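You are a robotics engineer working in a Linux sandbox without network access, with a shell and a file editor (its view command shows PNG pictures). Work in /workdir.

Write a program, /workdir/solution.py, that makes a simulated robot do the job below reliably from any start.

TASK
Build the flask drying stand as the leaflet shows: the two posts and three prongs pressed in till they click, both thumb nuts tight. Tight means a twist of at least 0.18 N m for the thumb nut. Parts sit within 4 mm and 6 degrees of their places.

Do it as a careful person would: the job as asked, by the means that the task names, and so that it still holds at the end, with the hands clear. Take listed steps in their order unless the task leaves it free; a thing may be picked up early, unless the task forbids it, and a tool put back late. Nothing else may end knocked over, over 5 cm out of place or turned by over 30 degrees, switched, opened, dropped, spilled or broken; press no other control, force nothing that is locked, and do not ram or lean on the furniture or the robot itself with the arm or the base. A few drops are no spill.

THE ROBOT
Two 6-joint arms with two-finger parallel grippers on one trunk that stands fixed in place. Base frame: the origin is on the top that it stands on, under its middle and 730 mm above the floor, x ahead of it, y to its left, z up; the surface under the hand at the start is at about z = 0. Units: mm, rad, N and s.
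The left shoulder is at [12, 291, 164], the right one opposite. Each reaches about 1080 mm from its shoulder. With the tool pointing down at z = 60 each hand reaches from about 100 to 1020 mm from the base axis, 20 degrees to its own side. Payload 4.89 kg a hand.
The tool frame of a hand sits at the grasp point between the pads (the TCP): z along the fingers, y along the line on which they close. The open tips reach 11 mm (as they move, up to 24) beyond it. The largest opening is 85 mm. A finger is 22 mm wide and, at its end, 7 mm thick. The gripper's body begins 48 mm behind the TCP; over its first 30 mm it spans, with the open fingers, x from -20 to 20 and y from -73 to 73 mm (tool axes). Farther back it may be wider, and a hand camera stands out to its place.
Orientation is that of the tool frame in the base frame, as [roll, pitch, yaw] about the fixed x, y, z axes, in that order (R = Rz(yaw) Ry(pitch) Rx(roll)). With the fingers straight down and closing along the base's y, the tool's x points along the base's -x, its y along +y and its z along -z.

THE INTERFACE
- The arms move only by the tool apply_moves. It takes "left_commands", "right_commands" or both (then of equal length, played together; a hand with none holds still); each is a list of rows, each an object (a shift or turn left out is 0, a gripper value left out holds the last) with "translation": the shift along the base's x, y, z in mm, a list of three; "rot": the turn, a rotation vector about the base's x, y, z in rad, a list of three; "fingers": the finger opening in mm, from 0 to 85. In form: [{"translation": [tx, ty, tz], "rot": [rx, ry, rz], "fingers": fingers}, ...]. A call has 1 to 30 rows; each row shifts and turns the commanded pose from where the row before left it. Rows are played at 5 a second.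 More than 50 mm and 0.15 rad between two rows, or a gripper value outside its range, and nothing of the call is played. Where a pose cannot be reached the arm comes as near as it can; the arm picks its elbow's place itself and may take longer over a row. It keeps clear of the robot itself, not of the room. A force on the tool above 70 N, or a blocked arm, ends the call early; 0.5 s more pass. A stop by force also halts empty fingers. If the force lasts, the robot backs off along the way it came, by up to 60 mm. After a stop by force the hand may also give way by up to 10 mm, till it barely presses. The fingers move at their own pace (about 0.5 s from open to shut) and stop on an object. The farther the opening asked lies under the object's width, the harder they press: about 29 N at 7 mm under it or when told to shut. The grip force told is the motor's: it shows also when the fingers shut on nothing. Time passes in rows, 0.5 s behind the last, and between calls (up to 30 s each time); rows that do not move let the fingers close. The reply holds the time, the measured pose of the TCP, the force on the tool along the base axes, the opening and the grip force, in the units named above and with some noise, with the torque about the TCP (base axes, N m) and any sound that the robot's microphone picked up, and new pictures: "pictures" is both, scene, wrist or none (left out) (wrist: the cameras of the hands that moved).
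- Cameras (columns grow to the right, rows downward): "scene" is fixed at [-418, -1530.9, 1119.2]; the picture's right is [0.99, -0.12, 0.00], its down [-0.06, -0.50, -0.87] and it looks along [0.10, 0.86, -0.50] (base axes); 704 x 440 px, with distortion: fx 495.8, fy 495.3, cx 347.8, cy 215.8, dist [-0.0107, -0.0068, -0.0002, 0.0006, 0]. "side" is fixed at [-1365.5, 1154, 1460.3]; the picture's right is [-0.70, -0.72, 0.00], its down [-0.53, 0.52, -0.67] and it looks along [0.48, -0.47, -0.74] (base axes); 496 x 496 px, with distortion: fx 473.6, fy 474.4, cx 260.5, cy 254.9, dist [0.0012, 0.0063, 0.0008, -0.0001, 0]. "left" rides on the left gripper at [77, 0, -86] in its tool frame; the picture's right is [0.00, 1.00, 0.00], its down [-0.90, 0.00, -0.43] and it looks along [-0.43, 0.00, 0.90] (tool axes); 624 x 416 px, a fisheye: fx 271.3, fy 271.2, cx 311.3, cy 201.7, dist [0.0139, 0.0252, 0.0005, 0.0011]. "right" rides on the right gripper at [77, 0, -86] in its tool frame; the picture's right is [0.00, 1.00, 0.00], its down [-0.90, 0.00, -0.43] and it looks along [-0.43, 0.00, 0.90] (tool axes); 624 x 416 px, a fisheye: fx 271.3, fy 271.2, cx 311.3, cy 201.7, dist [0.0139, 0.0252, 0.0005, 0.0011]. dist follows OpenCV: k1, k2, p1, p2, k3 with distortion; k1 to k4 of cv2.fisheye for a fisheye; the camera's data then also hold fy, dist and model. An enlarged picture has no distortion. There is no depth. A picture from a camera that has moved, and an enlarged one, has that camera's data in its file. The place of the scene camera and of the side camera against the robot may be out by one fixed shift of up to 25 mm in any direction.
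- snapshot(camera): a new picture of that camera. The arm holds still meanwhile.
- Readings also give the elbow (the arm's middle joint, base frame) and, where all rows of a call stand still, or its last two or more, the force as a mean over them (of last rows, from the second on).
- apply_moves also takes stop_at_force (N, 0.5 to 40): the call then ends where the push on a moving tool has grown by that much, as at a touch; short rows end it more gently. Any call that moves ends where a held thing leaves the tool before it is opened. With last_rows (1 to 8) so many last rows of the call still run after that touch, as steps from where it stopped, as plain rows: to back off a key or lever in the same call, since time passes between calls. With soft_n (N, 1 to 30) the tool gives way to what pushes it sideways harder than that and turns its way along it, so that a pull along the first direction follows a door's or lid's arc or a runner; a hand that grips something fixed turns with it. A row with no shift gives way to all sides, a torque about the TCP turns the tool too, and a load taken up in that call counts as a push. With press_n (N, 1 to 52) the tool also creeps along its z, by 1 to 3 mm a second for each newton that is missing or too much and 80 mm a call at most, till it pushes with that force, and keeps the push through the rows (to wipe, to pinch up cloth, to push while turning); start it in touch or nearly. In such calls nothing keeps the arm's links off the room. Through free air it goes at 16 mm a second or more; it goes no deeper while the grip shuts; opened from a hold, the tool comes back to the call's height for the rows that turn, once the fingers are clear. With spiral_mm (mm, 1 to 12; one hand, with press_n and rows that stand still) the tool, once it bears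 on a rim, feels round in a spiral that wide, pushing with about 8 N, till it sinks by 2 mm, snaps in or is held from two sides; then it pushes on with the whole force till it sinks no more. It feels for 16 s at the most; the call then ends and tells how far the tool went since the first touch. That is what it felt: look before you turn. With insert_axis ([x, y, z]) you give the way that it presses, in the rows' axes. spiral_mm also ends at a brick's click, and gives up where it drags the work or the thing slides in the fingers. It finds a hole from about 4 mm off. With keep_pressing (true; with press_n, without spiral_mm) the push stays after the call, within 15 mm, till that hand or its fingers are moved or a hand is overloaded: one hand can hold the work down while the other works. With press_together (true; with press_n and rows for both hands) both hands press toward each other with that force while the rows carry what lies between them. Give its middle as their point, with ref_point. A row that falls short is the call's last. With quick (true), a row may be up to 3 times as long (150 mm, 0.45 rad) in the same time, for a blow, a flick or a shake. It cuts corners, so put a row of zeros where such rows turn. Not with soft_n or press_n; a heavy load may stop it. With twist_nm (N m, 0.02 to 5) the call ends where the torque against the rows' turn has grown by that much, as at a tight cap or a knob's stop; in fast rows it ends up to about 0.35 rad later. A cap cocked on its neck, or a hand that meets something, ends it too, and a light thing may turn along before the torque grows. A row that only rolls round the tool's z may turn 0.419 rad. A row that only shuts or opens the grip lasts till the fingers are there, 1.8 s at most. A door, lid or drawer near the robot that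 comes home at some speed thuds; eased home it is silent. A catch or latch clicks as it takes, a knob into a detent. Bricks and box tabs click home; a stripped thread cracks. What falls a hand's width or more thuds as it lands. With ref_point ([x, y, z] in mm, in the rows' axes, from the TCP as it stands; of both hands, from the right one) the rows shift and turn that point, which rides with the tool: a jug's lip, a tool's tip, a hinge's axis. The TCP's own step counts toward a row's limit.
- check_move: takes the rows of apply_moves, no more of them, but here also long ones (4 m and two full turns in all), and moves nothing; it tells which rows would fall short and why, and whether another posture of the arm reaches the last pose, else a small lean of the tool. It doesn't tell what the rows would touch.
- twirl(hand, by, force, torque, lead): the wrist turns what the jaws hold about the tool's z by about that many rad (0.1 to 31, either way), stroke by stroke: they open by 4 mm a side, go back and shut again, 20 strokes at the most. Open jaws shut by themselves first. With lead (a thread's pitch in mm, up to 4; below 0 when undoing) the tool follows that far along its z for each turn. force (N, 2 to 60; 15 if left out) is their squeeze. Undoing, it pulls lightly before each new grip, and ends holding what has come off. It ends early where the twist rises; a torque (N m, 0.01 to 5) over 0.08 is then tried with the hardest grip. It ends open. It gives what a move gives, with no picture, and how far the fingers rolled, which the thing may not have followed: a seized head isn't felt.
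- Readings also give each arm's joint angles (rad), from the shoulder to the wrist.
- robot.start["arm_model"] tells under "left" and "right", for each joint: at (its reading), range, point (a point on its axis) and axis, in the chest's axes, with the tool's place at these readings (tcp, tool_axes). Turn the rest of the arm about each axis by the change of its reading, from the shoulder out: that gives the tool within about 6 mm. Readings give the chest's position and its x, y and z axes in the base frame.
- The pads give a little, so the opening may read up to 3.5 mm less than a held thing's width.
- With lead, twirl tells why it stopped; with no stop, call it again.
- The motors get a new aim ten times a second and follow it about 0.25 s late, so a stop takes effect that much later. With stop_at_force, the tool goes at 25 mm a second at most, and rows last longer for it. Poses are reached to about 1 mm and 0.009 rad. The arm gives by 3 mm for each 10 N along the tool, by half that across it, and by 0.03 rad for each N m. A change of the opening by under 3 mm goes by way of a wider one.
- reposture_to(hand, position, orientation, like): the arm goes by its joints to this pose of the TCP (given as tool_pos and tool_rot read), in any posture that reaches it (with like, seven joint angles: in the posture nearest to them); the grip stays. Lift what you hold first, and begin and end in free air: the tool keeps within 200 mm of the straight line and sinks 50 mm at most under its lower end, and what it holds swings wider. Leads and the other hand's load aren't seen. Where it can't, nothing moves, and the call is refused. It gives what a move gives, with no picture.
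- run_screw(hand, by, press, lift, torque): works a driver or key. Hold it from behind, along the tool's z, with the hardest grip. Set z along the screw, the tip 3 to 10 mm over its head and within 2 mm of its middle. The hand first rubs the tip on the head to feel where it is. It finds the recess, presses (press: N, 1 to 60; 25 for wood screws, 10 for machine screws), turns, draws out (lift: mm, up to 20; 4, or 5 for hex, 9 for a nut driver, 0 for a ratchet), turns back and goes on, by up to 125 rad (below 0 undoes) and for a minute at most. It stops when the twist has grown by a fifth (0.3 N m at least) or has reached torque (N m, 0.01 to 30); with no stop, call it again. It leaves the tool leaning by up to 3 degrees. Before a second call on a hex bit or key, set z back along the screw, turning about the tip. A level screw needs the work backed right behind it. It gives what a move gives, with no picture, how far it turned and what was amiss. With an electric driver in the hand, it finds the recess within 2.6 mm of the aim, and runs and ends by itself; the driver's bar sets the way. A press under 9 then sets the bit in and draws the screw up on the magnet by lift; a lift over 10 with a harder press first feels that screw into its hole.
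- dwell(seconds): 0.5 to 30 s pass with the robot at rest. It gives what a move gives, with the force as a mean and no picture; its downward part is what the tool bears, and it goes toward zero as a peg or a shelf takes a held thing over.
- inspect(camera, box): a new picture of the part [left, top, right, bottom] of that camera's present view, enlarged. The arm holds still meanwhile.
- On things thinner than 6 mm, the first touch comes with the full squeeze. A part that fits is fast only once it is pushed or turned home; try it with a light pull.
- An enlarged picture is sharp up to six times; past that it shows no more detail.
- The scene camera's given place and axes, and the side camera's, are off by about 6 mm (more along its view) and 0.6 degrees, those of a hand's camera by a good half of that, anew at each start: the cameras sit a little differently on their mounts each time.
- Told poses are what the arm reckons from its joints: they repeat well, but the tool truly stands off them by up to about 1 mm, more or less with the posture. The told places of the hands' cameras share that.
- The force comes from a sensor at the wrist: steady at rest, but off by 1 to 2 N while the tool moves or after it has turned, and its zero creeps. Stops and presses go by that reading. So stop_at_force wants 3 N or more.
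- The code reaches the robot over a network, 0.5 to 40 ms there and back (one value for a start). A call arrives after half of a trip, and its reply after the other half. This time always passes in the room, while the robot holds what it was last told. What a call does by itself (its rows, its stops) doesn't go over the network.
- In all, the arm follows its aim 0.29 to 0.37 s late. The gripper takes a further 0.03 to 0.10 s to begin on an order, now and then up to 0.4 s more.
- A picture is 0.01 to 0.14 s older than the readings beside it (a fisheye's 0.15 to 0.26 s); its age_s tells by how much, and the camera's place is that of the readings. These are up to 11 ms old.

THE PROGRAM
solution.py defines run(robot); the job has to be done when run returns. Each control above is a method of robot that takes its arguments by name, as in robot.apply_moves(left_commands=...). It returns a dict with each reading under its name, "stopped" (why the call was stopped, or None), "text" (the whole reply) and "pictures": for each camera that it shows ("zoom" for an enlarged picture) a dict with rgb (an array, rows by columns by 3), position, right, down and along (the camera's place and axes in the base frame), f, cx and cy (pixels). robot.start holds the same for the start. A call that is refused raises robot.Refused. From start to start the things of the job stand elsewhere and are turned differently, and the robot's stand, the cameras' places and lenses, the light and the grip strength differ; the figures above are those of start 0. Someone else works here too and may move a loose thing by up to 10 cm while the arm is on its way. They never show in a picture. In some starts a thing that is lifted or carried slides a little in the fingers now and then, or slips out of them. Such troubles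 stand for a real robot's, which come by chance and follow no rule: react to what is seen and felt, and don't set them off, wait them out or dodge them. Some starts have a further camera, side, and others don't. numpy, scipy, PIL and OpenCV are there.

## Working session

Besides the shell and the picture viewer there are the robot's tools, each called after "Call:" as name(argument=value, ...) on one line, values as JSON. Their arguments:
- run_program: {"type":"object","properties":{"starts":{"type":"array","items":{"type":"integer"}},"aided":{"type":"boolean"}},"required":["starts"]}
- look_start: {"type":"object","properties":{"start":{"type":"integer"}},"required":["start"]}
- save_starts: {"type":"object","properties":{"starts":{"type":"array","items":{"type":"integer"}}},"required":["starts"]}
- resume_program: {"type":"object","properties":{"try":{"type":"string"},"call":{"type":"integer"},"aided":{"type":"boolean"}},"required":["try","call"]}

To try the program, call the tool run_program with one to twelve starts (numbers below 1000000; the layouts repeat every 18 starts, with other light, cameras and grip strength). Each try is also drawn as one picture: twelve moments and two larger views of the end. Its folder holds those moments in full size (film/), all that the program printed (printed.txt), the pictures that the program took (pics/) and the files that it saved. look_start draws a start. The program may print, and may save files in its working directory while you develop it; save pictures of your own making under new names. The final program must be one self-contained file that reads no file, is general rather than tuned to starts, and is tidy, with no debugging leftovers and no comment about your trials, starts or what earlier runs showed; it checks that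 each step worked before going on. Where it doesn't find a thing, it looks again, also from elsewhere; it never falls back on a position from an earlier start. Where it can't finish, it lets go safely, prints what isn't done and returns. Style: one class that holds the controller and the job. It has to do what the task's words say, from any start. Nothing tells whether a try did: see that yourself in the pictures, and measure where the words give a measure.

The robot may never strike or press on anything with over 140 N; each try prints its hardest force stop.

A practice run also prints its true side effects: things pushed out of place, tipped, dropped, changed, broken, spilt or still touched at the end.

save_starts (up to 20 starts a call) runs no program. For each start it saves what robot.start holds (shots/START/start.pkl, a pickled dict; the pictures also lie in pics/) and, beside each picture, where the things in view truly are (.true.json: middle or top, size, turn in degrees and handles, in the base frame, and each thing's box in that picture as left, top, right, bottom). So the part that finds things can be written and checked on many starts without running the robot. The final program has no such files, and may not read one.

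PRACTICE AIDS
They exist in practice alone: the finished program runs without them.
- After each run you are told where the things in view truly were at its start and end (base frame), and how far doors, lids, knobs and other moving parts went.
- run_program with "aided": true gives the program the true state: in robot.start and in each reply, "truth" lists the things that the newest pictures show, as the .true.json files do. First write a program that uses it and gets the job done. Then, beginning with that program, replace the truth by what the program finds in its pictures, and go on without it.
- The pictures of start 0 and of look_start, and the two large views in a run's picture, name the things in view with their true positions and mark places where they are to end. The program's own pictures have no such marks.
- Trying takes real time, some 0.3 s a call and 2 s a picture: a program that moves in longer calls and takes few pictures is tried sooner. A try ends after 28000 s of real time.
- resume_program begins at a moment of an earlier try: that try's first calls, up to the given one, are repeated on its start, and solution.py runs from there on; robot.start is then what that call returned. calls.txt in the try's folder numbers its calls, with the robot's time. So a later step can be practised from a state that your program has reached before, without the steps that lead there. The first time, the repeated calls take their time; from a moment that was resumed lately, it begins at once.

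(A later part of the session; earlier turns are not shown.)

```bash
cd /workdir; cat src/a_geom.py src/b_parts.py src/b_vision.py
```

```text
"""Builds the flask drying stand with two arms and their hand cameras.

Order of the leaflet: grid, cup, two posts, shelf, two thumb nuts, three prongs.
Each part is found in a picture, gripped, measured in the hand, felt into its
place and checked there. Lengths are mm, angles rad, poses 4 x 4 matrices.
"""
from itertools import cycle, product
from types import SimpleNamespace

import cv2
import numpy as np
from scipy.ndimage import binary_dilation
from scipy.spatial.transform import Rotation

# ---------------------------------------------------------------- geometry

UP = np.array([0.0, 0.0, 1.0])
DOWN = np.diag([-1.0, 1.0, -1.0, 1.0])


def shift(x=0.0, y=0.0, z=0.0):
    pose = np.eye(4)
    pose[:3, 3] = x, y, z
    return pose


def turn(x=0.0, y=0.0, z=0.0):
    pose = np.eye(4)
    pose[:3, :3] = cv2.Rodrigues(np.array([x, y, z], float))[0]
    return pose


def inverse(pose):
    return np.linalg.inv(pose)


def carry(pose, points):
    """Points of a pose's own frame in the frame that the pose is given in."""
    points = np.asarray(points, float)
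    if pose.ndim == 2:
        return points @ pose[:3, :3].T + pose[:3, 3]
    return points @ pose[:, :3, :3].transpose(0, 2, 1) + pose[:, None, :3, 3]


def rotation_between(start, end):
    return Rotation.from_matrix(end[:3, :3] @ start[:3, :3].T).as_rotvec()


def length(vectors):
    return np.linalg.norm(vectors, axis=-1)


def unit(vectors):
    return vectors / (length(vectors)[..., None] + 1e-12)


def approach(tool):
    """The steepest way up from a tool pose that does not lead across the pads."""
    return unit(UP - tool[2, 1] * tool[:3, 1])


def straight(start, end, step=12.0):
    """Poses along a straight move, both ends included."""
    travel, twist = end[:3, 3] - start[:3, 3], rotation_between(start, end)
    count = max(1, int(np.ceil(max(length(travel), 330 * length(twist)) / step)))
    share = np.linspace(0, 1, count + 1)[:, None]
    poses = np.tile(start, (count + 1, 1, 1))
    poses[:, :3, :3] = Rotation.from_rotvec(share * twist).as_matrix() @ start[:3, :3]
    poses[:, :3, 3] += share * travel
    return poses


def block(x, y, low, high, half_x, half_y=None, corner=0.0):
    """An upright prism with rounded corners; round if only one half width is given."""
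    if half_y is None:
        half_y = corner = half_x
    return x, y, low, high, half_x, half_y, corner


def rim(x, y, z, half_x, half_y=None, corner=0.0):
    """Points round a level rounded rectangle or circle."""
    if half_y is None:
        half_y = corner = half_x
    angle = (np.arange(48) // 12 + np.arange(48) % 12 / 11) * np.pi / 2
    side = np.repeat([[1, 1], [-1, 1], [-1, -1], [1, -1]], 12, axis=0)
    flat = side * [half_x - corner, half_y - corner] + corner * np.c_[np.cos(angle), np.sin(angle)]
    return np.unique(np.c_[flat + [x, y], np.full(48, z)].round(6), axis=0)


def distance_to_blocks(points, pose, blocks):
    """Distance from each point to the nearest of a thing's blocks (below 0 inside)."""
    x, y, low, high, half_x, half_y, corner = np.array(blocks, float).T
    local = carry(inverse(pose), points.reshape(-1, 3))
    out_x = abs(local[:, :1] - x) - half_x + corner
    out_y = abs(local[:, 1:2] - y) - half_y + corner
    out_z = abs(local[:, 2:] - (low + high) / 2) - (high - low) / 2
    flat = np.hypot(np.maximum(out_x, 0), np.maximum(out_y, 0)) - corner
    distance = np.hypot(np.maximum(flat, 0), np.maximum(out_z, 0))
    return distance.min(axis=1).reshape(points.shape[:-1])


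# ---------------------------------------------------------------- the robot's shape

HANDS = ('left', 'right')
MIRROR = {'left': np.array([1.0, -1.0, 1.0]), 'right': np.ones(3)}
SHOULDER = np.array([60.0, -420.0, 164.0])
UPPER_ARM, FOREARM, WRIST_OFFSET, WRIST_LINK, HAND_LENGTH = 425.0, 392.0, 134.0, 100.0, 242.0
CAMERA = np.array([[77.0, 0.0, -86.0]])
JOINT_LOW = np.array([-2.9, -1.6, 0.2, -1.1, 0.35, -2.98])
JOINT_HIGH = np.array([2.9, 1.9, 2.77, 4.7, 2.8, 2.98])
ARM_RADII = np.array([84, 74, 62] + [58, 60, 62] + [24] * 3 + [52] * 9 + [60] * 3 + [46] * 8 + [44] * 4, float)
PEDESTAL, HOUSING, UPPER_PARTS, FOREARM_PARTS, WRIST_PARTS = 3, 9, 18, slice(21, 28), 29
PARKINGS = [np.array([swing, lean, bend, lean + bend, np.pi / 2, 0.0])
            for swings in ((-1.8, -2.3, -2.75, -1.2), (-0.8, -0.4, 0.0, 0.4))
            for lean, bend in ((-0.25, 1.6), (0.3, 0.7), (-0.2, 1.0), (-0.6, 1.6)) for swing in swings]
PEDESTALS = ((60, -420, 100), (60, 420, 100), (0, 0, 70))
MAST = np.array([[0, 0, 20, 52], [15, 0, 95, 42], [-45, 0, 110, 36]]
                + [[20 - 0.19 * z, 0, z, 26] for z in range(130, 1000, 25)], float)


def finger_reach(gap):
    """How far the finger tips stand beyond the TCP at this opening."""
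    return np.sqrt(57.1 ** 2 - (gap / 2 - 4.9) ** 2) - 32


def hand_spheres(gap):
    """The hand as spheres (x, y, z, radius) in the tool frame."""
    tip, half = finger_reach(gap), gap / 2
    spheres = [[0, 0, z, 43] for z in (-255, -215, -180, -145, -112)]
    spheres += [[-46, 0, -105, 24], [50, 0, -112, 14], [85, 0, -103, 22]]
    for side in (-1, 1):
        spheres += [[0, side * 24, -72, 27], [0, side * (58 + 0.12 * gap), -72, 17],
                    [0, side * (half + 24), tip - 52, 16], [0, side * (half + 9), tip - 47, 13],
                    [0, side * (41 + 0.31 * gap), tip / 2 - 62, 16]]
        spheres += [[x, side * (half + out), tip - back, radius] for x in (-6, 6)
                    for out, back, radius in ((4, 5.5, 5.5), (5, 14, 6.5), (7, 23, 7.5), (8, 33, 8))]
    return np.array(spheres, float)


def forward(hand, joints):
    """Tool poses and the middles of the arm's spheres for rows of six joint angles."""
    q = np.atleast_2d(joints).T[:, :, None]
    out = np.hstack([np.cos(q[0]), np.sin(q[0]), 0 * q[0]])
    across = np.cross(UP, out)
    shoulder = SHOULDER + 0 * out
    elbow = shoulder + UPPER_ARM * (out * np.sin(q[1]) + UP * np.cos(q[1]))
    cuff = elbow + FOREARM * (out * np.sin(q[1] + q[2]) + UP * np.cos(q[1] + q[2]))
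    pitch = q[1] + q[2] - q[3]
    back = UP * np.sin(pitch) - out * np.cos(pitch)
    knuckle = cuff + WRIST_OFFSET * across
    z = np.sin(q[4]) * np.cross(back, across) + np.cos(q[4]) * across
    x = np.cos(q[5]) * back + np.sin(q[5]) * np.cross(z, back)
    tcp = knuckle - WRIST_LINK * back + HAND_LENGTH * z
    middles = [shoulder + UP * rise for rise in (-134, -70, 10)]
    middles += [shoulder + across * offset for offset in (70, 115, 155)]
    middles += [shoulder + 193 * across + 42 * (out * np.sin(angle) - UP * np.cos(angle)) for angle in (-0.9, 0, 0.9)]
    middles += [shoulder + 138 * across + t * (elbow - shoulder) for t in np.linspace(0.1, 0.9, 9)]
    middles += [elbow + across * offset for offset in (145, 75, 7)]
    middles += [elbow + 7 * across + t * (cuff - elbow) for t in np.linspace(0.12, 0.9, 8)]
    middles += [cuff, cuff + 65 * across, knuckle + 8 * back, knuckle - 50 * back]
    mirror = MIRROR[hand]
    poses = np.tile(np.eye(4), (len(out), 1, 1))
    poses[:, :3] = np.stack([x * mirror, np.cross(z * mirror, x * mirror), z * mirror, tcp * mirror], axis=2)
    return poses, np.stack(middles, axis=1) * mirror


def joints_for(hand, poses):
    """Joint angles for tool poses, elbow up; NaN where a pose is out of reach."""
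    poses = poses.reshape(-1, 4, 4)
    x, z, tcp = (poses[:, :3, column] * MIRROR[hand] for column in (0, 2, 3))
    wrist = tcp - HAND_LENGTH * z - SHOULDER
    with np.errstate(invalid='ignore'):
        swing = np.arctan2(wrist[:, 1], wrist[:, 0]) - np.arcsin(WRIST_OFFSET / length(wrist[:, :2]))
        out = np.c_[np.cos(swing), np.sin(swing), 0 * swing]
        across = np.cross(UP, out)
        back = unit(np.cross(across, z))
        knuckle = wrist + WRIST_LINK * back
        far, high = (knuckle * out).sum(axis=1), knuckle[:, 2]
        bend = np.arccos((far ** 2 + high ** 2 - UPPER_ARM ** 2 - FOREARM ** 2) / (2 * UPPER_ARM * FOREARM))
        lean = np.arctan2(far, high) - np.arctan2(FOREARM * np.sin(bend), UPPER_ARM + FOREARM * np.cos(bend))
        pitch = np.arctan2(back[:, 2], -(back * out).sum(axis=1))
        joints = np.c_[swing, lean, bend, lean + bend - pitch, np.arccos((z * across).sum(axis=1)),
                       np.arctan2((x * np.cross(z, back)).sum(axis=1), (x * back).sum(axis=1))]
        joints[~((joints > JOINT_LOW) & (joints < JOINT_HIGH)).all(axis=1)] = np.nan
    return joints


def gaps_between(middles, radii, other_middles, other_radii):
    """For each posture, the least gap between two sets of spheres."""
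    square = ((middles ** 2).sum(axis=-1)[..., None] + (other_middles ** 2).sum(axis=-1)[..., None, :]
              - 2 * middles @ np.swapaxes(other_middles, -1, -2))
    return (np.sqrt(np.maximum(square, 0)) - radii[:, None] - other_radii).min(axis=(1, 2))


def other_hand(hand):
    return HANDS[hand == 'left']


def row(travel=(0, 0, 0), twist=(0, 0, 0)):
    return {'translation': [float(value) for value in travel], 'rot': [float(value) for value in twist]}


# ---------------------------------------------------------------- the things of the job
#
# Each kind has its origin under its middle, z up as it stands in the finished stand.
# blocks: its bulk. turns: its symmetry about z. width, spots: where the pads take it.
# lead_in: how far above its seat it meets the stand. push: the force that seats it.
# held: its outlines as seen in the hand. looks: how it shows from above when it stands
# upright, lies on its side (its -x upward) or stands on its head.

UPRIGHT, LYING, UPSIDE_DOWN = 1, 0, -1


def attitude(pose):
    return round(0.7 * pose[2, 2])


def points(xs, ys, zs):
    return np.array(list(product(xs, ys, zs)), float)


def hull(*rims):
    return np.vstack(rims)


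def look(probes, around, edges=(), leans=(), sway=(0.01, 0.01)):
    """probes: groups of points that show a colour; around: the same for what lies beside the thing.

    edges: convex outlines, each with the cue that tells its inside from its outside.
    leans: turns about x and y in which it may come to rest on other things; sway: its scatter about these.
    """
    return SimpleNamespace(probes=probes, around=around, edges=list(edges), leans=[(0, 0), *leans], sway=sway)


def kind(blocks, looks, held=(), turns=1, **handling):
    corners = np.vstack([rim(x, y, z, a, b, corner) for x, y, low, high, a, b, corner in blocks for z in (low, high)])
    return SimpleNamespace(blocks=blocks, looks=looks, held=list(held or looks[UPRIGHT].edges), turns=turns, corners=corners,
                           middle=(corners.min(axis=0) + corners.max(axis=0)) / 2, **handling)


def beside(colour, half_x, half_y, z):
    """Probes along the four sides of a level rectangle."""
    shares = np.array([-0.6, 0, 0.6])
    return [(colour, np.vstack([points(half_x * shares, [-half_y, half_y], [z]), points([-half_x, half_x], half_y * shares, [z])]))]


SQUARE_SOCKETS = ((-100, 45), (100, 45))
ROUND_SOCKETS = ((-95, -36), (-30, -36), (35, -36))
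RING = (97, -36)
PLATE_TOP, SHELF_TOP = 24.0, 159.0
PLATE_LEANS = dict(leans=[(0, 0.22), (0, 0.44), (0.4, 0)], sway=(0.2, 0.15))
PLATE_SPOTS = [(x, 0, 5) for x in (0, -15, 15, -30, 30, -45, 45, -60, 60, -75, 75)]
CUP_WALL, CUP_MOUTH = hull(rim(0, 0, 0.5, 24), rim(0, 0, 69.6, 24)), rim(0, 0, 69.6, 21)
KNURL, HUB = hull(rim(0, 0, 5, 13.7), rim(0, 0, 17.4, 13.7)), hull(rim(0, 0, 0, 7.7), rim(0, 0, 5, 7.7))
STUD = hull(rim(0, 0, 125, 2.9), rim(0, 0, 144.5, 2.9), rim(0, 0, 146, 2))
PRONG_TIP = hull(rim(0, 0, 102, 6.5), *[rim(0, 0, 124.5 + 4 * np.sin(angle), 2.5 + 4 * np.cos(angle))
                                       for angle in np.linspace(0, np.pi / 2, 5)])
COLLAR, ROD = hull(rim(0, 0, 12.7, 7.7), rim(0, 0, 24, 7.7), rim(0, 0, 25, 6.7)), hull(rim(0, 0, 25, 4), rim(0, 0, 102, 4))
LEAFLET_FACE = shift(y=-95.5) @ turn(x=-0.468)
LEAFLET_EDGES = [(carry(LEAFLET_FACE, points([-210, 210], [0], [0.5, 297])), 'cool')]
LEAFLET_STEPS = [0, 5, 11, 18, 28, 42, 60, 80, 100, 125, 150, 175, 200, 230, 266]

KINDS = {
    'leaflet': kind(
        [block(0, low / 4, 0, high, 211, 96.5 - low / 4) for low, high in zip(LEAFLET_STEPS, LEAFLET_STEPS[1:])],
        {UPRIGHT: look(
            [('pale', carry(LEAFLET_FACE, points(xs, [0], zs)))
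             for xs, zs in ((range(-190, 60, 38), [10]), ([-200], [30, 70, 110]), ([200], [30, 70, 110]),
                            (range(-150, 151, 50), [70, 110, 150]))]
            + [('deep', carry(LEAFLET_FACE, points([98, 118, 138, 158], [0], [26, 40])))],
            [('wood', points(range(-190, 191, 38), [-108], [0]))]
            + [('wood', points([x], [-98, -90, -82], [0])) for x in (-226, 226)])}),
    'base': kind(
        [block(0, 0, 0, PLATE_TOP, 130, 75, 3), block(*RING, 0, 33, 28)]
        + [block(x, y, 0, 52, 11.2, 11.2, 5) for x, y in SQUARE_SOCKETS]
        + [block(x, y, 0, 40, 8.9) for x, y in ROUND_SOCKETS],
        {UPRIGHT: look(
            [('pale', np.vstack([points([-65, -20, 20, 65], [8, 35, 66], [24]), points([-121, 121], [8], [24]),
                                 points([-120, -62, 2, 60], [-67], [24])])),
             ('dark', np.array([[x, y, 42] for x, y in SQUARE_SOCKETS] + [[x, y, 33] for x, y in ROUND_SOCKETS], float))],
            beside('wood', 144.5, 89.5, 10),
            [(hull(*[rim(x, y, z, 11.15, 11.15, 5) for z in (24, 52)]), 'dark') for x, y in SQUARE_SOCKETS]
            + [(hull(rim(x, y, 24, 8.9), rim(x, y, 38.3, 8.9), rim(x, y, 39.8, 7.9)), 'dark') for x, y in ROUND_SOCKETS]
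            + [(hull(rim(*RING, 24, 28), rim(*RING, 33, 28)), 'dark'),
               (hull(*[rim(0, 0, z, 130, 75, 2) for z in (1, 23.5)]), 'cool')])}),
    'holder': kind(
        [block(0, 0, 0, 19, 125, 25)],
        {UPRIGHT: look([], [('not green', np.vstack([rim(x, 0, 122, 24)[::6] for x in (0, 50, 100)]))])}),
    'grid': kind(
        [block(0, 0, 0, 10, 91, 28)],
        {UPRIGHT: look(
            [('green', np.vstack([points([-65, 0, 65], [-19, 19], [10]), points([-87, -32, 32, 87], [-24, 24], [10])]))],
            beside('not green', 100.5, 37.5, 5),
            [(hull(rim(0, 0, 0, 91, 28), rim(0, 0, 10, 91, 28)), 'green')]
            + [(rim(x, 0, 10, 9.45), 'gap in green') for x in (-65, 0, 65)], **PLATE_LEANS)},
        turns=2, width=56, spots=PLATE_SPOTS, lead_in=16, push=6),
    'shelf': kind(
        [block(0, 0, 0, 10, 118, 28)],
        {UPRIGHT: look(
            [('pale', np.vstack([points([-111, -88, 88, 111], [-20, 20], [10]), points([-44, 0, 44], [-24, 24], [10])]))],
            beside('wood', 127.5, 37.5, 5),
            [(rim(0, 0, 10, 118, 28), 'white')] + [(rim(x, 0, 9.8, 3.5), 'gap in white') for x in (-100, 100)]
            + [(rim(12.5 * k, 0, 10, 1.9, 20.8), 'gap in white') for k in (-6, -3, 0, 3, 6)], **PLATE_LEANS)},
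        turns=2, width=56, spots=PLATE_SPOTS, lead_in=21, push=6),
    'cup': kind(
        [block(0, 0, 0, 70, 24)],
        {UPRIGHT: look([('blue', rim(0, 0, 68, 20)[::4]), ('deep', points([-10, 10], [-10, 10], [50, 66]))],
< truncated lines 308-469 >
...iew.spheres[:, 3], np.inf).min(axis=1)
    for pose, blocks in occluders:
        depth = np.minimum(depth, distance_to_hit(origin, rays, pose, blocks))
    return np.where(np.isfinite(distance_to_hit(origin, rays, view.tool, view.fingers)), 0.0, depth)


def finger_blocks(gap):
    """The outline of the gripper as its camera sees it, in the tool frame."""
    tip, half = finger_reach(gap), gap / 2
    blocks = [block(0, 0, -105, -46, 22, 48)]
    for side in (-1, 1):
        blocks += [block(0, side * (half + 4), tip - 40, tip + 1, 12, 5),
                   block(0, side * (half + 10), tip - 44, tip - 12, 12, 6),
                   block(0, side * (half + 17), tip - 75, tip - 36, 17, 20),
                   block(0, side * (42 + 0.2 * gap), -90, tip - 56, 21, 30)]
    return blocks


def in_sight(view, points, occluders):
    towards = points - camera_pose(view)[:3, 3]
    return in_picture(view, project(view, points)) & (free_sight(view, unit(towards), occluders) > length(towards) - 0.3)


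WOOD = np.array([1.246, 1.0, 0.712], np.float32)


def table_colour(rgb):
    """The colour of the table's wood in a picture, or None if too little of it shows."""
    pixels = rgb[::3, ::3].reshape(-1, 3).astype(np.float32) + 8
    red, green, blue = pixels.T
    wood = pixels[(red > 1.12 * green) & (green > 1.2 * blue) & (red > 60)]
    return np.median(wood, axis=0) if len(wood) > 0.04 * len(pixels) else None


def ramp(values, low, high):
    return np.clip((values - low) / (high - low), 0, 1)


def colour_maps(image):
    """For each colour name, how much each pixel of a balanced picture is of it."""
    red, green, blue = np.log(image).transpose(2, 0, 1)
    light = (red + green + blue) / 3
    maps = {'green': ramp(green - np.maximum(red, blue), 0.06, 0.18),
            'blue': ramp(blue - np.maximum(red, green), 0.1, 0.28)}
    plain, warm = (1 - maps['green']) * (1 - maps['blue']), ramp(red - blue, 0.18, 0.36)
    maps['wood'] = plain * warm * ramp(light, -1.2, -0.8)
    maps['steel'] = plain * (1 - warm)
    maps['pale'] = maps['steel'] * ramp(light, -0.7, -0.35)
    maps['dark'] = plain * ramp(-light, 0.5, 0.85)
    maps['black'] = plain * ramp(-light, 0.45, 0.8) * ramp(blue - red, -0.65, -0.4)
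    maps.update({'not ' + name: 1 - maps[name] for name in ('green', 'blue', 'black')})
    maps['deep'] = np.max([maps['green'], maps['blue'], maps['dark']], axis=0)
    return maps


def coarse_rays(view):
    """The rays of every third pixel as a list, and the shape of that picture."""
    height, width = view.size
    pixels = np.stack(np.meshgrid(np.arange(0, width + 3, 3.0), np.arange(0, height + 3, 3.0)), axis=-1)
    return rays_of(view, pixels).reshape(-1, 3), pixels.shape[:2]


def depth_map(view, occluders):
    """How far one sees at every third pixel; not at all towards what the view is blind to."""
    rays, shape = coarse_rays(view)
    depth = free_sight(view, rays, occluders).reshape(shape).astype(np.float32)
    if view.blind:
        hidden = np.isfinite(free_sight(view, rays, view.blind)).reshape(shape)
        depth[binary_dilation(hidden)] = 0
    return depth


def against_plate(view, base, bare):
    """The view's colours with the grey base plate taken as ground: only what outshines it counts as pale or steel.

    bare: the share of the plate that is sure to be uncovered.
    """
    rays, shape = coarse_rays(view)
    plate = np.isfinite(distance_to_hit(camera_pose(view)[:3, 3], rays, base, KINDS['base'].blocks[:1])).reshape(shape)
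    plate = binary_dilation(plate).repeat(3, axis=0).repeat(3, axis=1)[1:view.size[0] + 1, 1:view.size[1] + 1]
    colours, light = dict(view.colours), np.log(view.image[..., 2])
    grey = light[plate & (colours['pale'] > 0.5)]
    if len(grey) > 300:
        middle, upper = np.percentile(grey, [45 * bare, 68 * bare])
        shine = np.where(plate, ramp(light - upper, 0.02, 0.06 + upper - middle), 1).astype(np.float32)
        colours['steel'], colours['pale'] = shine * colours['steel'], shine * colours['pale']
    colours['wood'] = 1 - colours['steel']
    return colours


def match(views, depths, probes, area, yaws, cell):
    """Lays probes on the table in all these places and yaws; gives the best few as (score, pose)."""
    reach = int(max(length(spots[:, :2]).max() for _, spots in probes) / cell) + 2
    xs, ys = (np.arange(low, high + cell, cell) for low, high in (area[:2], area[2:]))
    wide = [np.arange(-reach, len(axis) + reach) * cell + axis[0] for axis in (xs, ys)]
    levels, layers = {}, {}

    def sighting(view, depth, level):
        plane = np.stack(np.broadcast_arrays(wide[0][:, None], wide[1], level), axis=-1)
        pixels = project(view, plane).astype(np.float32)
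        limit = cv2.remap(depth, pixels / 3, None, cv2.INTER_NEAREST)
        return view, pixels, in_picture(view, pixels) & (limit > length(plane - camera_pose(view)[:3, 3]) - 3)

    def layer(colour, level):
        """The colour at this height as the real part, whether it is in sight as the imaginary part."""
        if level not in levels:
            levels[level] = [sighting(view, depth, level) for view, depth in zip(views, depths)]
        if (colour, level) not in layers:
            layers[colour, level] = sum((cv2.remap(view.colours[colour], pixels, None, cv2.INTER_LINEAR) + 1j) * seen
                                        for view, pixels, seen in levels[level]) / len(views)
        return layers[colour, level]

    scores = np.zeros((len(yaws), len(xs), len(ys)), np.float32)
    for score, yaw in zip(scores, yaws):
        shares, sight = [], 0.0
        for colour, spots in probes:
            total = np.zeros(score.shape, np.complex64)
            for x, y, z in carry(turn(z=yaw), spots):
                i, j = reach + round(x / cell), reach + round(y / cell)
                total += layer(colour, round(z / cell) * cell)[i:i + len(xs), j:j + len(ys)]
            shares.append((total.real + 0.25) / (total.imag + 0.5))
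            sight = sight + total.imag / len(spots) / len(probes)
        score[:] = (np.mean(shares, axis=0) + np.min(shares, axis=0)) / 2 * ramp(sight, 0.3, 0.65)
    found = []
    for _ in range(3):
        k, i, j = np.unravel_index(scores.argmax(), scores.shape)
        best, near = scores[k, i, j], int(15 / cell)
        rows, columns = slice(max(0, i - near), i + near + 1), slice(max(0, j - near), j + near + 1)
        turned = (np.asarray(yaws) - yaws[k] + np.pi) % (2 * np.pi) - np.pi
        weights = np.maximum(scores[:, rows, columns] - best + 0.06, 0) * (abs(turned) < 0.25)[:, None, None]
        weights /= weights.sum()
        x, y = weights.sum(axis=(0, 2)) @ xs[rows], weights.sum(axis=(0, 1)) @ ys[columns]
        found.append((float(best), shift(x, y) @ turn(z=yaws[k] + weights.sum(axis=(1, 2)) @ turned)))
        scores[:, rows, columns] = 0
    return found


CUES = {
    'dark': lambda r, g, b: -(r + g + b) / 3,
    'knob': lambda r, g, b: 1.2 * (b - r) / (r + g + b + 0.4) - (r + g + b) / 4,
    'hole': lambda r, g, b: -np.log(r + g + b) / 4,
    'white': lambda r, g, b: b,
    'gap in white': lambda r, g, b: -b,
    'green': lambda r, g, b: 2.4 * (g - r) / (r + g + b + 0.4),
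    'gap in green': lambda r, g, b: 2 * (r - g),
    'blue': lambda r, g, b: 1.8 * (b - r) / (r + g + b + 0.4),
    'cool': lambda r, g, b: 2.4 * (b - r) / (r + g + b + 0.4),
}
RESTING = [8, 8, 0.6, 0.003, 0.003, 0.08]
ROUGH = [8, 8, 8, 0.008, 0.008, 0.08]
MOUNT = [8, 8, 12, 10, 10, 10]
HELD = [1.5, 0.3, 3, 0.004, 0.04, 0.004]
STEP_FILTER = np.arange(-4, 5) * np.exp(-np.arange(-4, 5) ** 2 / 8.0)
STEP_FILTER = (STEP_FILTER / STEP_FILTER[5:].sum()).astype(np.float32)[None]


def outline_samples(view, corners):
    """Points along the outline of a convex body as the camera sees it, and the way on from each."""
    camera = camera_pose(view)
    towards = unit(corners - camera[:3, 3])
    ahead = unit(towards.mean(axis=0))
    side = unit(np.cross(ahead, camera[:3, 1]))
    flat = towards @ np.c_[side, np.cross(ahead, side)] / np.maximum(towards @ ahead, 0.05)[:, None]
    order = cv2.convexHull((1000 * flat).astype(np.float32), returnPoints=False)[:, 0]
    first, second = corners[order], corners[np.roll(order, -1)]
    walked = np.r_[0, np.cumsum(length(towards[np.roll(order, -1)] - towards[order]))]
    count = int(np.clip(walked[-1] * view.focal[0] / 3, 8, 120))
    at = (np.arange(count) + 0.5) * walked[-1] / count
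    index = np.searchsorted(walked, at) - 1
    share = (at - walked[index]) / (walked[index + 1] - walked[index])
    return first[index] + share[:, None] * (second - first)[index], unit(second - first)[index]


def merged(view, outlines):
    """Of these overlapping outlines, the samples that lie on their common silhouette."""
    shapes = [project(view, spots).astype(np.float32) for spots, _ in outlines]
    outside = [[all(other is shape or cv2.pointPolygonTest(other, pixel, False) < 0 for other in shapes)
                for pixel in shape.tolist()] for shape in shapes]
    return np.concatenate(outside)


def measure_edges(view, edges, pose, occluders, radius):
    """Looks across each outline, this many mm each way, for the step that its cue names; end faces only from their front."""
    parts = [outline_samples(view, carry(pose, corners)) for corners, _ in edges]
    group = np.repeat(np.arange(len(edges)), [len(spots) for spots, _ in parts])
    spots, ways = (np.vstack(column) for column in zip(*parts))
    share = 1 / np.bincount(group)[group]
    eye = carry(inverse(pose), camera_pose(view)[:3, 3])
    shown = np.array([np.ptp(corners[:, 2]) > 0 or unit(eye - corners.mean(axis=0))[2] * np.sign(corners[0, 2] - 1) > 0.1
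                      for corners, _ in edges])
    seen = shown[group] & in_sight(view, spots, occluders)
    knob = [part for part, (_, cue) in zip(parts, edges) if cue == 'knob']
    if len(knob) > 1:
        seen[group < len(knob)] &= merged(view, knob)
    if not seen.any():
        return None
    spots, ways, group, share = spots[seen], ways[seen], group[seen], share[seen]
    pixels = project(view, spots)
    tangent = unit(project(view, spots + 0.2 * ways) - pixels)
    normal = tangent[:, ::-1] * [1, -1]
    middles = np.array([carry(pose, corners).mean(axis=0) for corners, _ in edges])[group]
    normal *= np.sign(((pixels - project(view, spots + 0.02 * (middles - spots))) * normal).sum(axis=1))[:, None]
    scale = view.focal[0] / length(spots - camera_pose(view)[:3, 3])
    window = np.maximum(radius * scale, 1.6)
    pace = np.maximum(0.5, np.maximum(window / 18, scale / 12))
    offsets = pace[:, None] * np.arange(-24, 25)
    across = pixels[:, None] + offsets[..., None] * normal[:, None]
    profile = sum(cv2.remap(view.image, (across + side * (pace[:, None] * tangent)[:, None]).astype(np.float32), None,
                            cv2.INTER_LINEAR, borderMode=cv2.BORDER_REPLICATE) for side in (-2, 0, 2)) / 3
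    steps = np.zeros(offsets.shape, np.float32)
    for index in np.unique(group):
        colours, cue = profile[group == index], edges[index][1]
        if cue is None:
            steps[group == index] = length(cv2.filter2D(colours, -1, STEP_FILTER)) / 1.2
        else:
            steps[group == index] = -cv2.filter2D(CUES[cue](*colours.transpose(2, 0, 1)), -1, STEP_FILTER)
    liking = np.where(abs(offsets) <= window[:, None], 1 - 0.4 * (offsets / window[:, None]) ** 2, 0)
    peaks = (steps >= np.roll(steps, 1, axis=1)) & (steps >= np.roll(steps, -1, axis=1))
    best, each = np.clip((steps * liking * peaks).argmax(axis=1), 1, 47), np.arange(len(spots))
    before, strength, after = (steps[each, best + step] for step in (-1, 0, 1))
    offset = offsets[each, best] + pace * np.clip((after - before) / (4 * strength - 2 * (before + after) + 1e-6), -1, 1)
    found = (strength > 0.07) & (abs(offset) <= window + 0.5)
    return SimpleNamespace(spots=carry(inverse(pose), spots), normal=normal, scale=scale, found=found,
                           target=pixels + offset[:, None] * normal, share=share / len(edges),
                           weight=found * ramp(strength, 0.04, 0.25),
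                           chance=np.array([0.15 if cue == 'hole' else 0.62 for _, cue in edges])[group])


def fit_pose(views, edges, guess, spread, occluders, frame, radii=(5, 3, 2, 1.2, 0.8, 0.8), mount=False):
    """Shifts and turns a thing till its outlines lie on the edges in the views.

    spread: how far it may be from the guess along and about the axes of frame (mm, rad).
    mount: whether the camera's mount error is fitted too.
    Of several views each may be out by a little, and the outlines a little too wide, so that depth comes from parallax.
    """
    within, count = inverse(frame) @ guess, len(views)
    errors = np.tile(np.diag(MOUNT), count)[:6 * mount]
    if count > 1:
        errors = np.vstack([errors, np.kron(np.eye(count), 0.7 * np.eye(2, 6)), np.zeros(6 * count)])
    state = np.zeros(6 + len(errors))

    def scene_at(state):
        change = state[:6] * spread
        mended = [SimpleNamespace(**dict(vars(view), error=view.error + error))
                  for view, error in zip(views, (state[6:] @ errors).reshape(count, 6))]
        return frame @ shift(*change[:3]) @ turn(*change[3:]) @ within, mended

    def misses(state):
        pose, mended = scene_at(state)
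        return np.concatenate([((project(view, carry(pose, one.spots)) - one.target) * one.normal).sum(axis=1) / one.scale
                               for view, one in zip(mended, measured) if one]) + 0.2 * state[-1] * (count > 1)

    for radius in radii:
        pose, mended = scene_at(state)
        measured = [measure_edges(view, edges, pose, occluders, radius) for view in mended]
        if not any(measured):
            return SimpleNamespace(pose=guess, quality=0.0, seen=0.0, evidence=0.0, strain=0.0)
        scale, weight, share, found, chance = (np.concatenate([getattr(one, key) for one in measured if one])
                                               for key in ('scale', 'weight', 'share', 'found', 'chance'))
        noise = 0.1 + 0.3 / scale
        for _ in range(3):
            miss = misses(state)
            slopes = np.stack([misses(state + 1e-3 * step) - miss for step in np.eye(len(state))], axis=1) / 1e-3
            trust = weight * np.sqrt(share * len(edges)) / noise ** 2 / (1 + (miss / np.maximum(noise, radius / 4)) ** 2) ** 2
            knowledge = (slopes.T * trust) @ slopes + np.eye(len(state))
            state = state - np.linalg.solve(knowledge, (slopes.T * trust) @ miss + state)
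    good, strain = found & (abs(misses(state)) < 0.25 + 2 * noise), (state[6 + 6 * mount:] ** 2).sum() / count
    return SimpleNamespace(pose=scene_at(state)[0], quality=share @ good / share.sum(), seen=share.sum() / count,
                           evidence=share @ (good - chance) * len(edges) / count - 0.02 * strain, strain=strain,
                           mount=views[0].error + state[6:12] * MOUNT if mount else None)
```

```bash
cd /workdir; ./mk.sh; (python3 gl.py 0 022,020 nut,prong > /tmp/gl0.txt 2>&1 &); (python3 gl.py 1 022,020 nut,prong > /tmp/gl1.txt 2>&1 &); sed -n 100,204p src/b_parts.py; sed -n 1,66p src/b_vision.py
```

```text
2014 solution.py
            [('pale', np.vstack([points([-111, -88, 88, 111], [-20, 20], [10]), points([-44, 0, 44], [-24, 24], [10])]))],
            beside('wood', 127.5, 37.5, 5),
            [(rim(0, 0, 10, 118, 28), 'white')] + [(rim(x, 0, 9.8, 3.5), 'gap in white') for x in (-100, 100)]
            + [(rim(12.5 * k, 0, 10, 1.9, 20.8), 'gap in white') for k in (-6, -3, 0, 3, 6)], **PLATE_LEANS)},
        turns=2, width=56, spots=PLATE_SPOTS, lead_in=21, push=6),
    'cup': kind(
        [block(0, 0, 0, 70, 24)],
        {UPRIGHT: look([('blue', rim(0, 0, 68, 20)[::4]), ('deep', points([-10, 10], [-10, 10], [50, 66]))],
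                       beside('not blue', 38.5, 38.5, 10), [(rim(0, 0, 69.6, 24), 'blue'), (CUP_MOUTH, 'gap in white')]),
         LYING: look([('blue', points([0], [-19, 0, 19], [5, 35, 65]))],
                     [('not blue', np.vstack([points([0], [-32, 32], [10, 35, 60]), points([0], [-15, 15], [-12, 82])]))],
                     [(CUP_WALL, 'blue'), (CUP_MOUTH, 'gap in white')], [(0, 0.35), (0, -0.35)], (0.01, 0.15)),
         UPSIDE_DOWN: look([('blue', np.vstack([rim(0, 0, 2, 20)[::4], [[0, 0, 2]]]))],
                           beside('not blue', 38.5, 38.5, 60), [(CUP_WALL, 'blue')])},
        [(rim(0, 0, 69.6, 24), 'blue'), (CUP_MOUTH, 'gap in white'), (CUP_WALL, 'blue')],
        turns=12, width=48, spots=[(0, 0, 60), (0, 0, 40)], lead_in=9, push=6),
    'nut': kind(
        [block(0, 0, 0, 18, 14)],
        {UPRIGHT: look([('black', np.vstack([rim(0, 0, 11, 10)[::6], [[0, 0, 11]]]))],
                       beside('not black', 24, 24, 9), [(KNURL, 'knob')]),
         LYING: look([('black', np.vstack([points([0], [-11, 0, 11], [8, 15]), points([0], [-4, 4], [2])]))],
                     [('not black', np.vstack([points([0], [-20, 20], [5, 14]), points([0], [-9, 0, 9], [-6, 24])]))],
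                     [(KNURL, 'knob'), (HUB, 'knob')]),
         UPSIDE_DOWN: look([('black', np.vstack([rim(0, 0, 11, 10)[::6], [[0, 0, 11]]]))],
                           beside('not black', 24, 24, 9), [(KNURL, 'knob'), (HUB, 'knob'), (rim(0, 0, 0, 3.4), 'hole')])},
        turns=12, width=28, spots=[(0, 0, 10)], lead_in=5, push=5),
    'post': kind(
        [block(0, 0, 0, 125, 7, 7, 1), block(0, 0, 125, 146, 3)],
        {UPRIGHT: look([('steel', np.vstack([points([-4, 4], [-4, 4], [125]), [[0, 0, 132]]]))], beside('wood', 17, 17, 125),
                       [(rim(0, 0, 125, 7, 7, 1), 'cool'), (np.maximum(STUD, [-3, -3, 131]), None)],
                       [(0, 0.3), (0.3, 0)], (0.12, 0.12)),
         LYING: look([('steel', points([-7], [-3, 3], [6, 35, 63, 90, 119])), ('steel', points([0], [0], [131, 136, 141]))],
                     [('wood', np.vstack([points([-3], [-16, 16], [15, 45, 75, 105]), points([0], [-9, 9], [135, 143]),
                                          points([0], [-3, 3], [-9])]))],
                     [(points([-7], [-6.5, 6.5], [0.5, 124.5]), 'cool'), (STUD, None)], [(0, 0.21), (0, -0.21)], (0.04, 0.12))},
        [(rim(0, 0, 125, 7, 7, 1), None), (STUD, None), (hull(rim(0, 0, 0, 7, 7, 1), rim(0, 0, 125, 7, 7, 1)), None)],
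        turns=4, width=14, spots=[(0, 0, 110), (0, 0, 85), (0, 0, 60), (0, 0, 20)], lead_in=28, push=12),
    'prong': kind(
        [block(0, 0, 0, 102, 4), block(0, 0, 12.7, 25, 7.7), block(0, 0, 102, 128.5, 6.5)],
        {UPRIGHT: look([('green', points([0], [0], [110, 116, 122])), ('dark', rim(0, 0, 20, 5)[::8])],
                       [('not green', rim(0, 0, 116, 24)[::6])], [(PRONG_TIP, 'green'), (COLLAR, 'dark')], [(0, 0.28)], (0.12, 0.12)),
         LYING: look([('green', points([0], [-3, 3], [107, 115, 123])), ('dark', points([0], [-3, 3], [16, 22])),
                      ('steel', points([0], [0], range(35, 96, 15)))], [],
                     [(PRONG_TIP, 'green'), (COLLAR, 'dark'), (ROD, None)], [(0, 0.2), (0, -0.2)], (0.01, 0.12))},
        [(PRONG_TIP, None), (COLLAR, None), (ROD, None)],
        turns=12, width=13.5, spots=[(0, 0, 122), (0, 0, 130), (0, 0, 18)], lead_in=13, push=10),
}

IN_HOLDER = {'post 1': shift(-100, 0, 5), 'post 2': shift(-50, 0, 5),
             'prong 1': shift(0, 0, 6), 'prong 2': shift(50, 0, 6), 'prong 3': shift(100, 0, 6)}
NAMES = ['leaflet', 'base', 'holder', 'grid', 'shelf', 'cup', 'nut 1', 'nut 2'] + list(IN_HOLDER)
SEATS = {'grid': shift(-30, -36, PLATE_TOP), 'cup': shift(*RING, PLATE_TOP),
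         'post 1': shift(-100, 45, PLATE_TOP), 'post 2': shift(100, 45, PLATE_TOP), 'shelf': shift(0, 45, 149),
         'nut 1': shift(-100, 45, SHELF_TOP), 'nut 2': shift(100, 45, SHELF_TOP),
         'prong 1': shift(-95, -36, 27), 'prong 2': shift(-30, -36, 27), 'prong 3': shift(35, -36, 27)}
THREAD, STROKE, TIGHT, TWIST_AIM = 6.4, 2.6, 0.21, 0.3
ATTEMPTS = 14
SHIFT_STEP, TURN_STEP = 1.05, 0.0087
OPENING, NARROW_OPENING = 18.0, 8.0
TILTS = np.radians(np.arange(-180, 180, 7.5))
LOOKOUTS = [(420, -150, 180), (400, -150, -90), (450, -400, -150), (330, -50, 90), (200, 200, 180), (400, -150, 0)]
TABLE = (-220.0, 780.0, -720.0, 840.0)
TRAVEL_FLOOR = 195.0
UNSEEN_ZONES = {'leaflet': [block(600, 0, 0, 270, 190, 430)],
                'holder': [block(330, y, 0, 155, 100, 170) for y in (-440, 440)]}


def span(blocks):
    """Radius of a ball about a thing's origin that holds all its blocks."""
    return max(np.sqrt((abs(x) + a) ** 2 + (abs(y) + b) ** 2 + high ** 2) for x, y, _, high, a, b, _ in blocks)


def spheres_of(shape, pose):
    """Spheres (x, y, z, radius) that fill a thing at this pose."""
    spheres = []
    for x, y, low, high, half_x, half_y, _ in shape.blocks:
        half = np.array([half_x, half_y, (high - low) / 2])
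        radius = half.min()
        axes = [np.linspace(radius - size, size - radius, 1 + int(np.ceil((size - radius) / max(radius, 9))))
                for size in half]
        middles = carry(pose, points(*axes) + [x, y, (low + high) / 2])
        spheres.append(np.c_[middles, np.full(len(middles), radius + 1)])
    return np.vstack(spheres)


def rest(shape, way, lean=(0, 0), height=0.0):
    """A thing's pose in this attitude and lean, its middle over the origin and its lowest point at that height."""
    pose = turn(*lean) @ turn(y=np.arccos(way)) @ shift(*-shape.middle)
    return shift(z=height - carry(pose, shape.corners)[:, 2].min()) @ pose


def heading(shape, pose):
    """The level frame at a thing's middle, turned as the thing is from its rest."""
    level = pose @ turn(y=-np.arccos(attitude(pose)))
    return shift(*carry(pose, shape.middle)) @ turn(z=np.arctan2(level[1, 0], level[0, 0]))


def laid_flat(shape, pose, level=0.0):
    """The nearest pose in which a thing rests squarely on a surface at this height."""
    return shift(z=level - carry(pose, shape.middle)[2]) @ heading(shape, pose) @ rest(shape, attitude(pose))


def apart(shape, pose, other):
    """How far a thing's corners are apart between two poses, at the most."""
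    return length(carry(pose, shape.corners) - carry(other, shape.corners)).max()


# ---------------------------------------------------------------- pictures

def camera_pose(view):
    """The camera's true pose: the told one, mended by its mount error (mm and mrad, tool axes)."""
    axes = view.tool[:3, :3]
    pose = turn(*(axes @ view.error[3:] / 1000)) @ view.told
    pose[:3, 3] = view.told[:3, 3] + axes @ view.error[:3]
    return pose


def lens_radius(view, angle):
    k1, k2, k3, k4 = view.lens
    square = angle * angle
    return angle * (1 + square * (k1 + square * (k2 + square * (k3 + square * k4))))


def project(view, points):
    """Pixels (column, row) of points in the base frame."""
    camera = camera_pose(view)
    local = (points - camera[:3, 3]) @ camera[:3, :3]
    if view.lens is None:
        scale = 1 / np.maximum(local[..., 2], 1e-3)
    else:
        radius = np.hypot(local[..., 0], local[..., 1]) + 1e-9
        scale = lens_radius(view, np.arctan2(radius, local[..., 2])) / radius
    return local[..., :2] * scale[..., None] * view.focal + view.centre


def rays_of(view, pixels):
    """Unit directions, in the base frame, in which a fisheye picture's pixels look."""
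    flat = (pixels - view.centre) / view.focal
    angles = np.linspace(0, 1.5, 200)
    angle = np.interp(length(flat), lens_radius(view, angles), angles)[..., None]
    return np.concatenate([unit(flat) * np.sin(angle), np.cos(angle)], axis=-1) @ camera_pose(view)[:3, :3].T


def in_picture(view, pixels, border=2.0):
    height, width = view.size
    inside = ((pixels >= border) & (pixels <= np.array([width, height]) - 1 - border)).all(axis=-1)
    return inside if view.lens is None else inside & (length(pixels - view.centre) < 305)


def distance_to_hit(origin, rays, pose, blocks):
    """How far each ray goes till it meets one of a thing's blocks, taken as boxes; inf if never."""
    reach, result = span(blocks), np.full(len(rays), np.inf)
    towards = pose[:3, 3] - origin
    near = np.flatnonzero(rays @ towards > np.sqrt(max(towards @ towards - reach ** 2, 0)) - 1e9 * (length(towards) < reach))
    start, step = -towards @ pose[:3, :3], 1 / (rays[near] @ pose[:3, :3] + 1e-12)
    for x, y, low, high, half_x, half_y, _ in blocks:
        first = ([x - half_x, y - half_y, low] - start) * step
        second = ([x + half_x, y + half_y, high] - start) * step
        enter, leave = np.minimum(first, second).max(axis=1), np.maximum(first, second).min(axis=1)
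        result[near] = np.where((enter < leave) & (enter > 0), np.minimum(result[near], enter), result[near])
    return result


def free_sight(view, rays, occluders):
    """How far one sees along each ray; nothing counts as seen in front of the hand's own fingers."""
    origin = camera_pose(view)[:3, 3]
    towards = view.spheres[:, :3] - origin
    along = rays @ towards.T
    touch = np.sqrt(np.maximum(length(towards) ** 2 - view.spheres[:, 3] ** 2, 1.0))
    depth = np.where(along > touch, along - view.spheres[:, 3], np.inf).min(axis=1)
    for pose, blocks in occluders:
```

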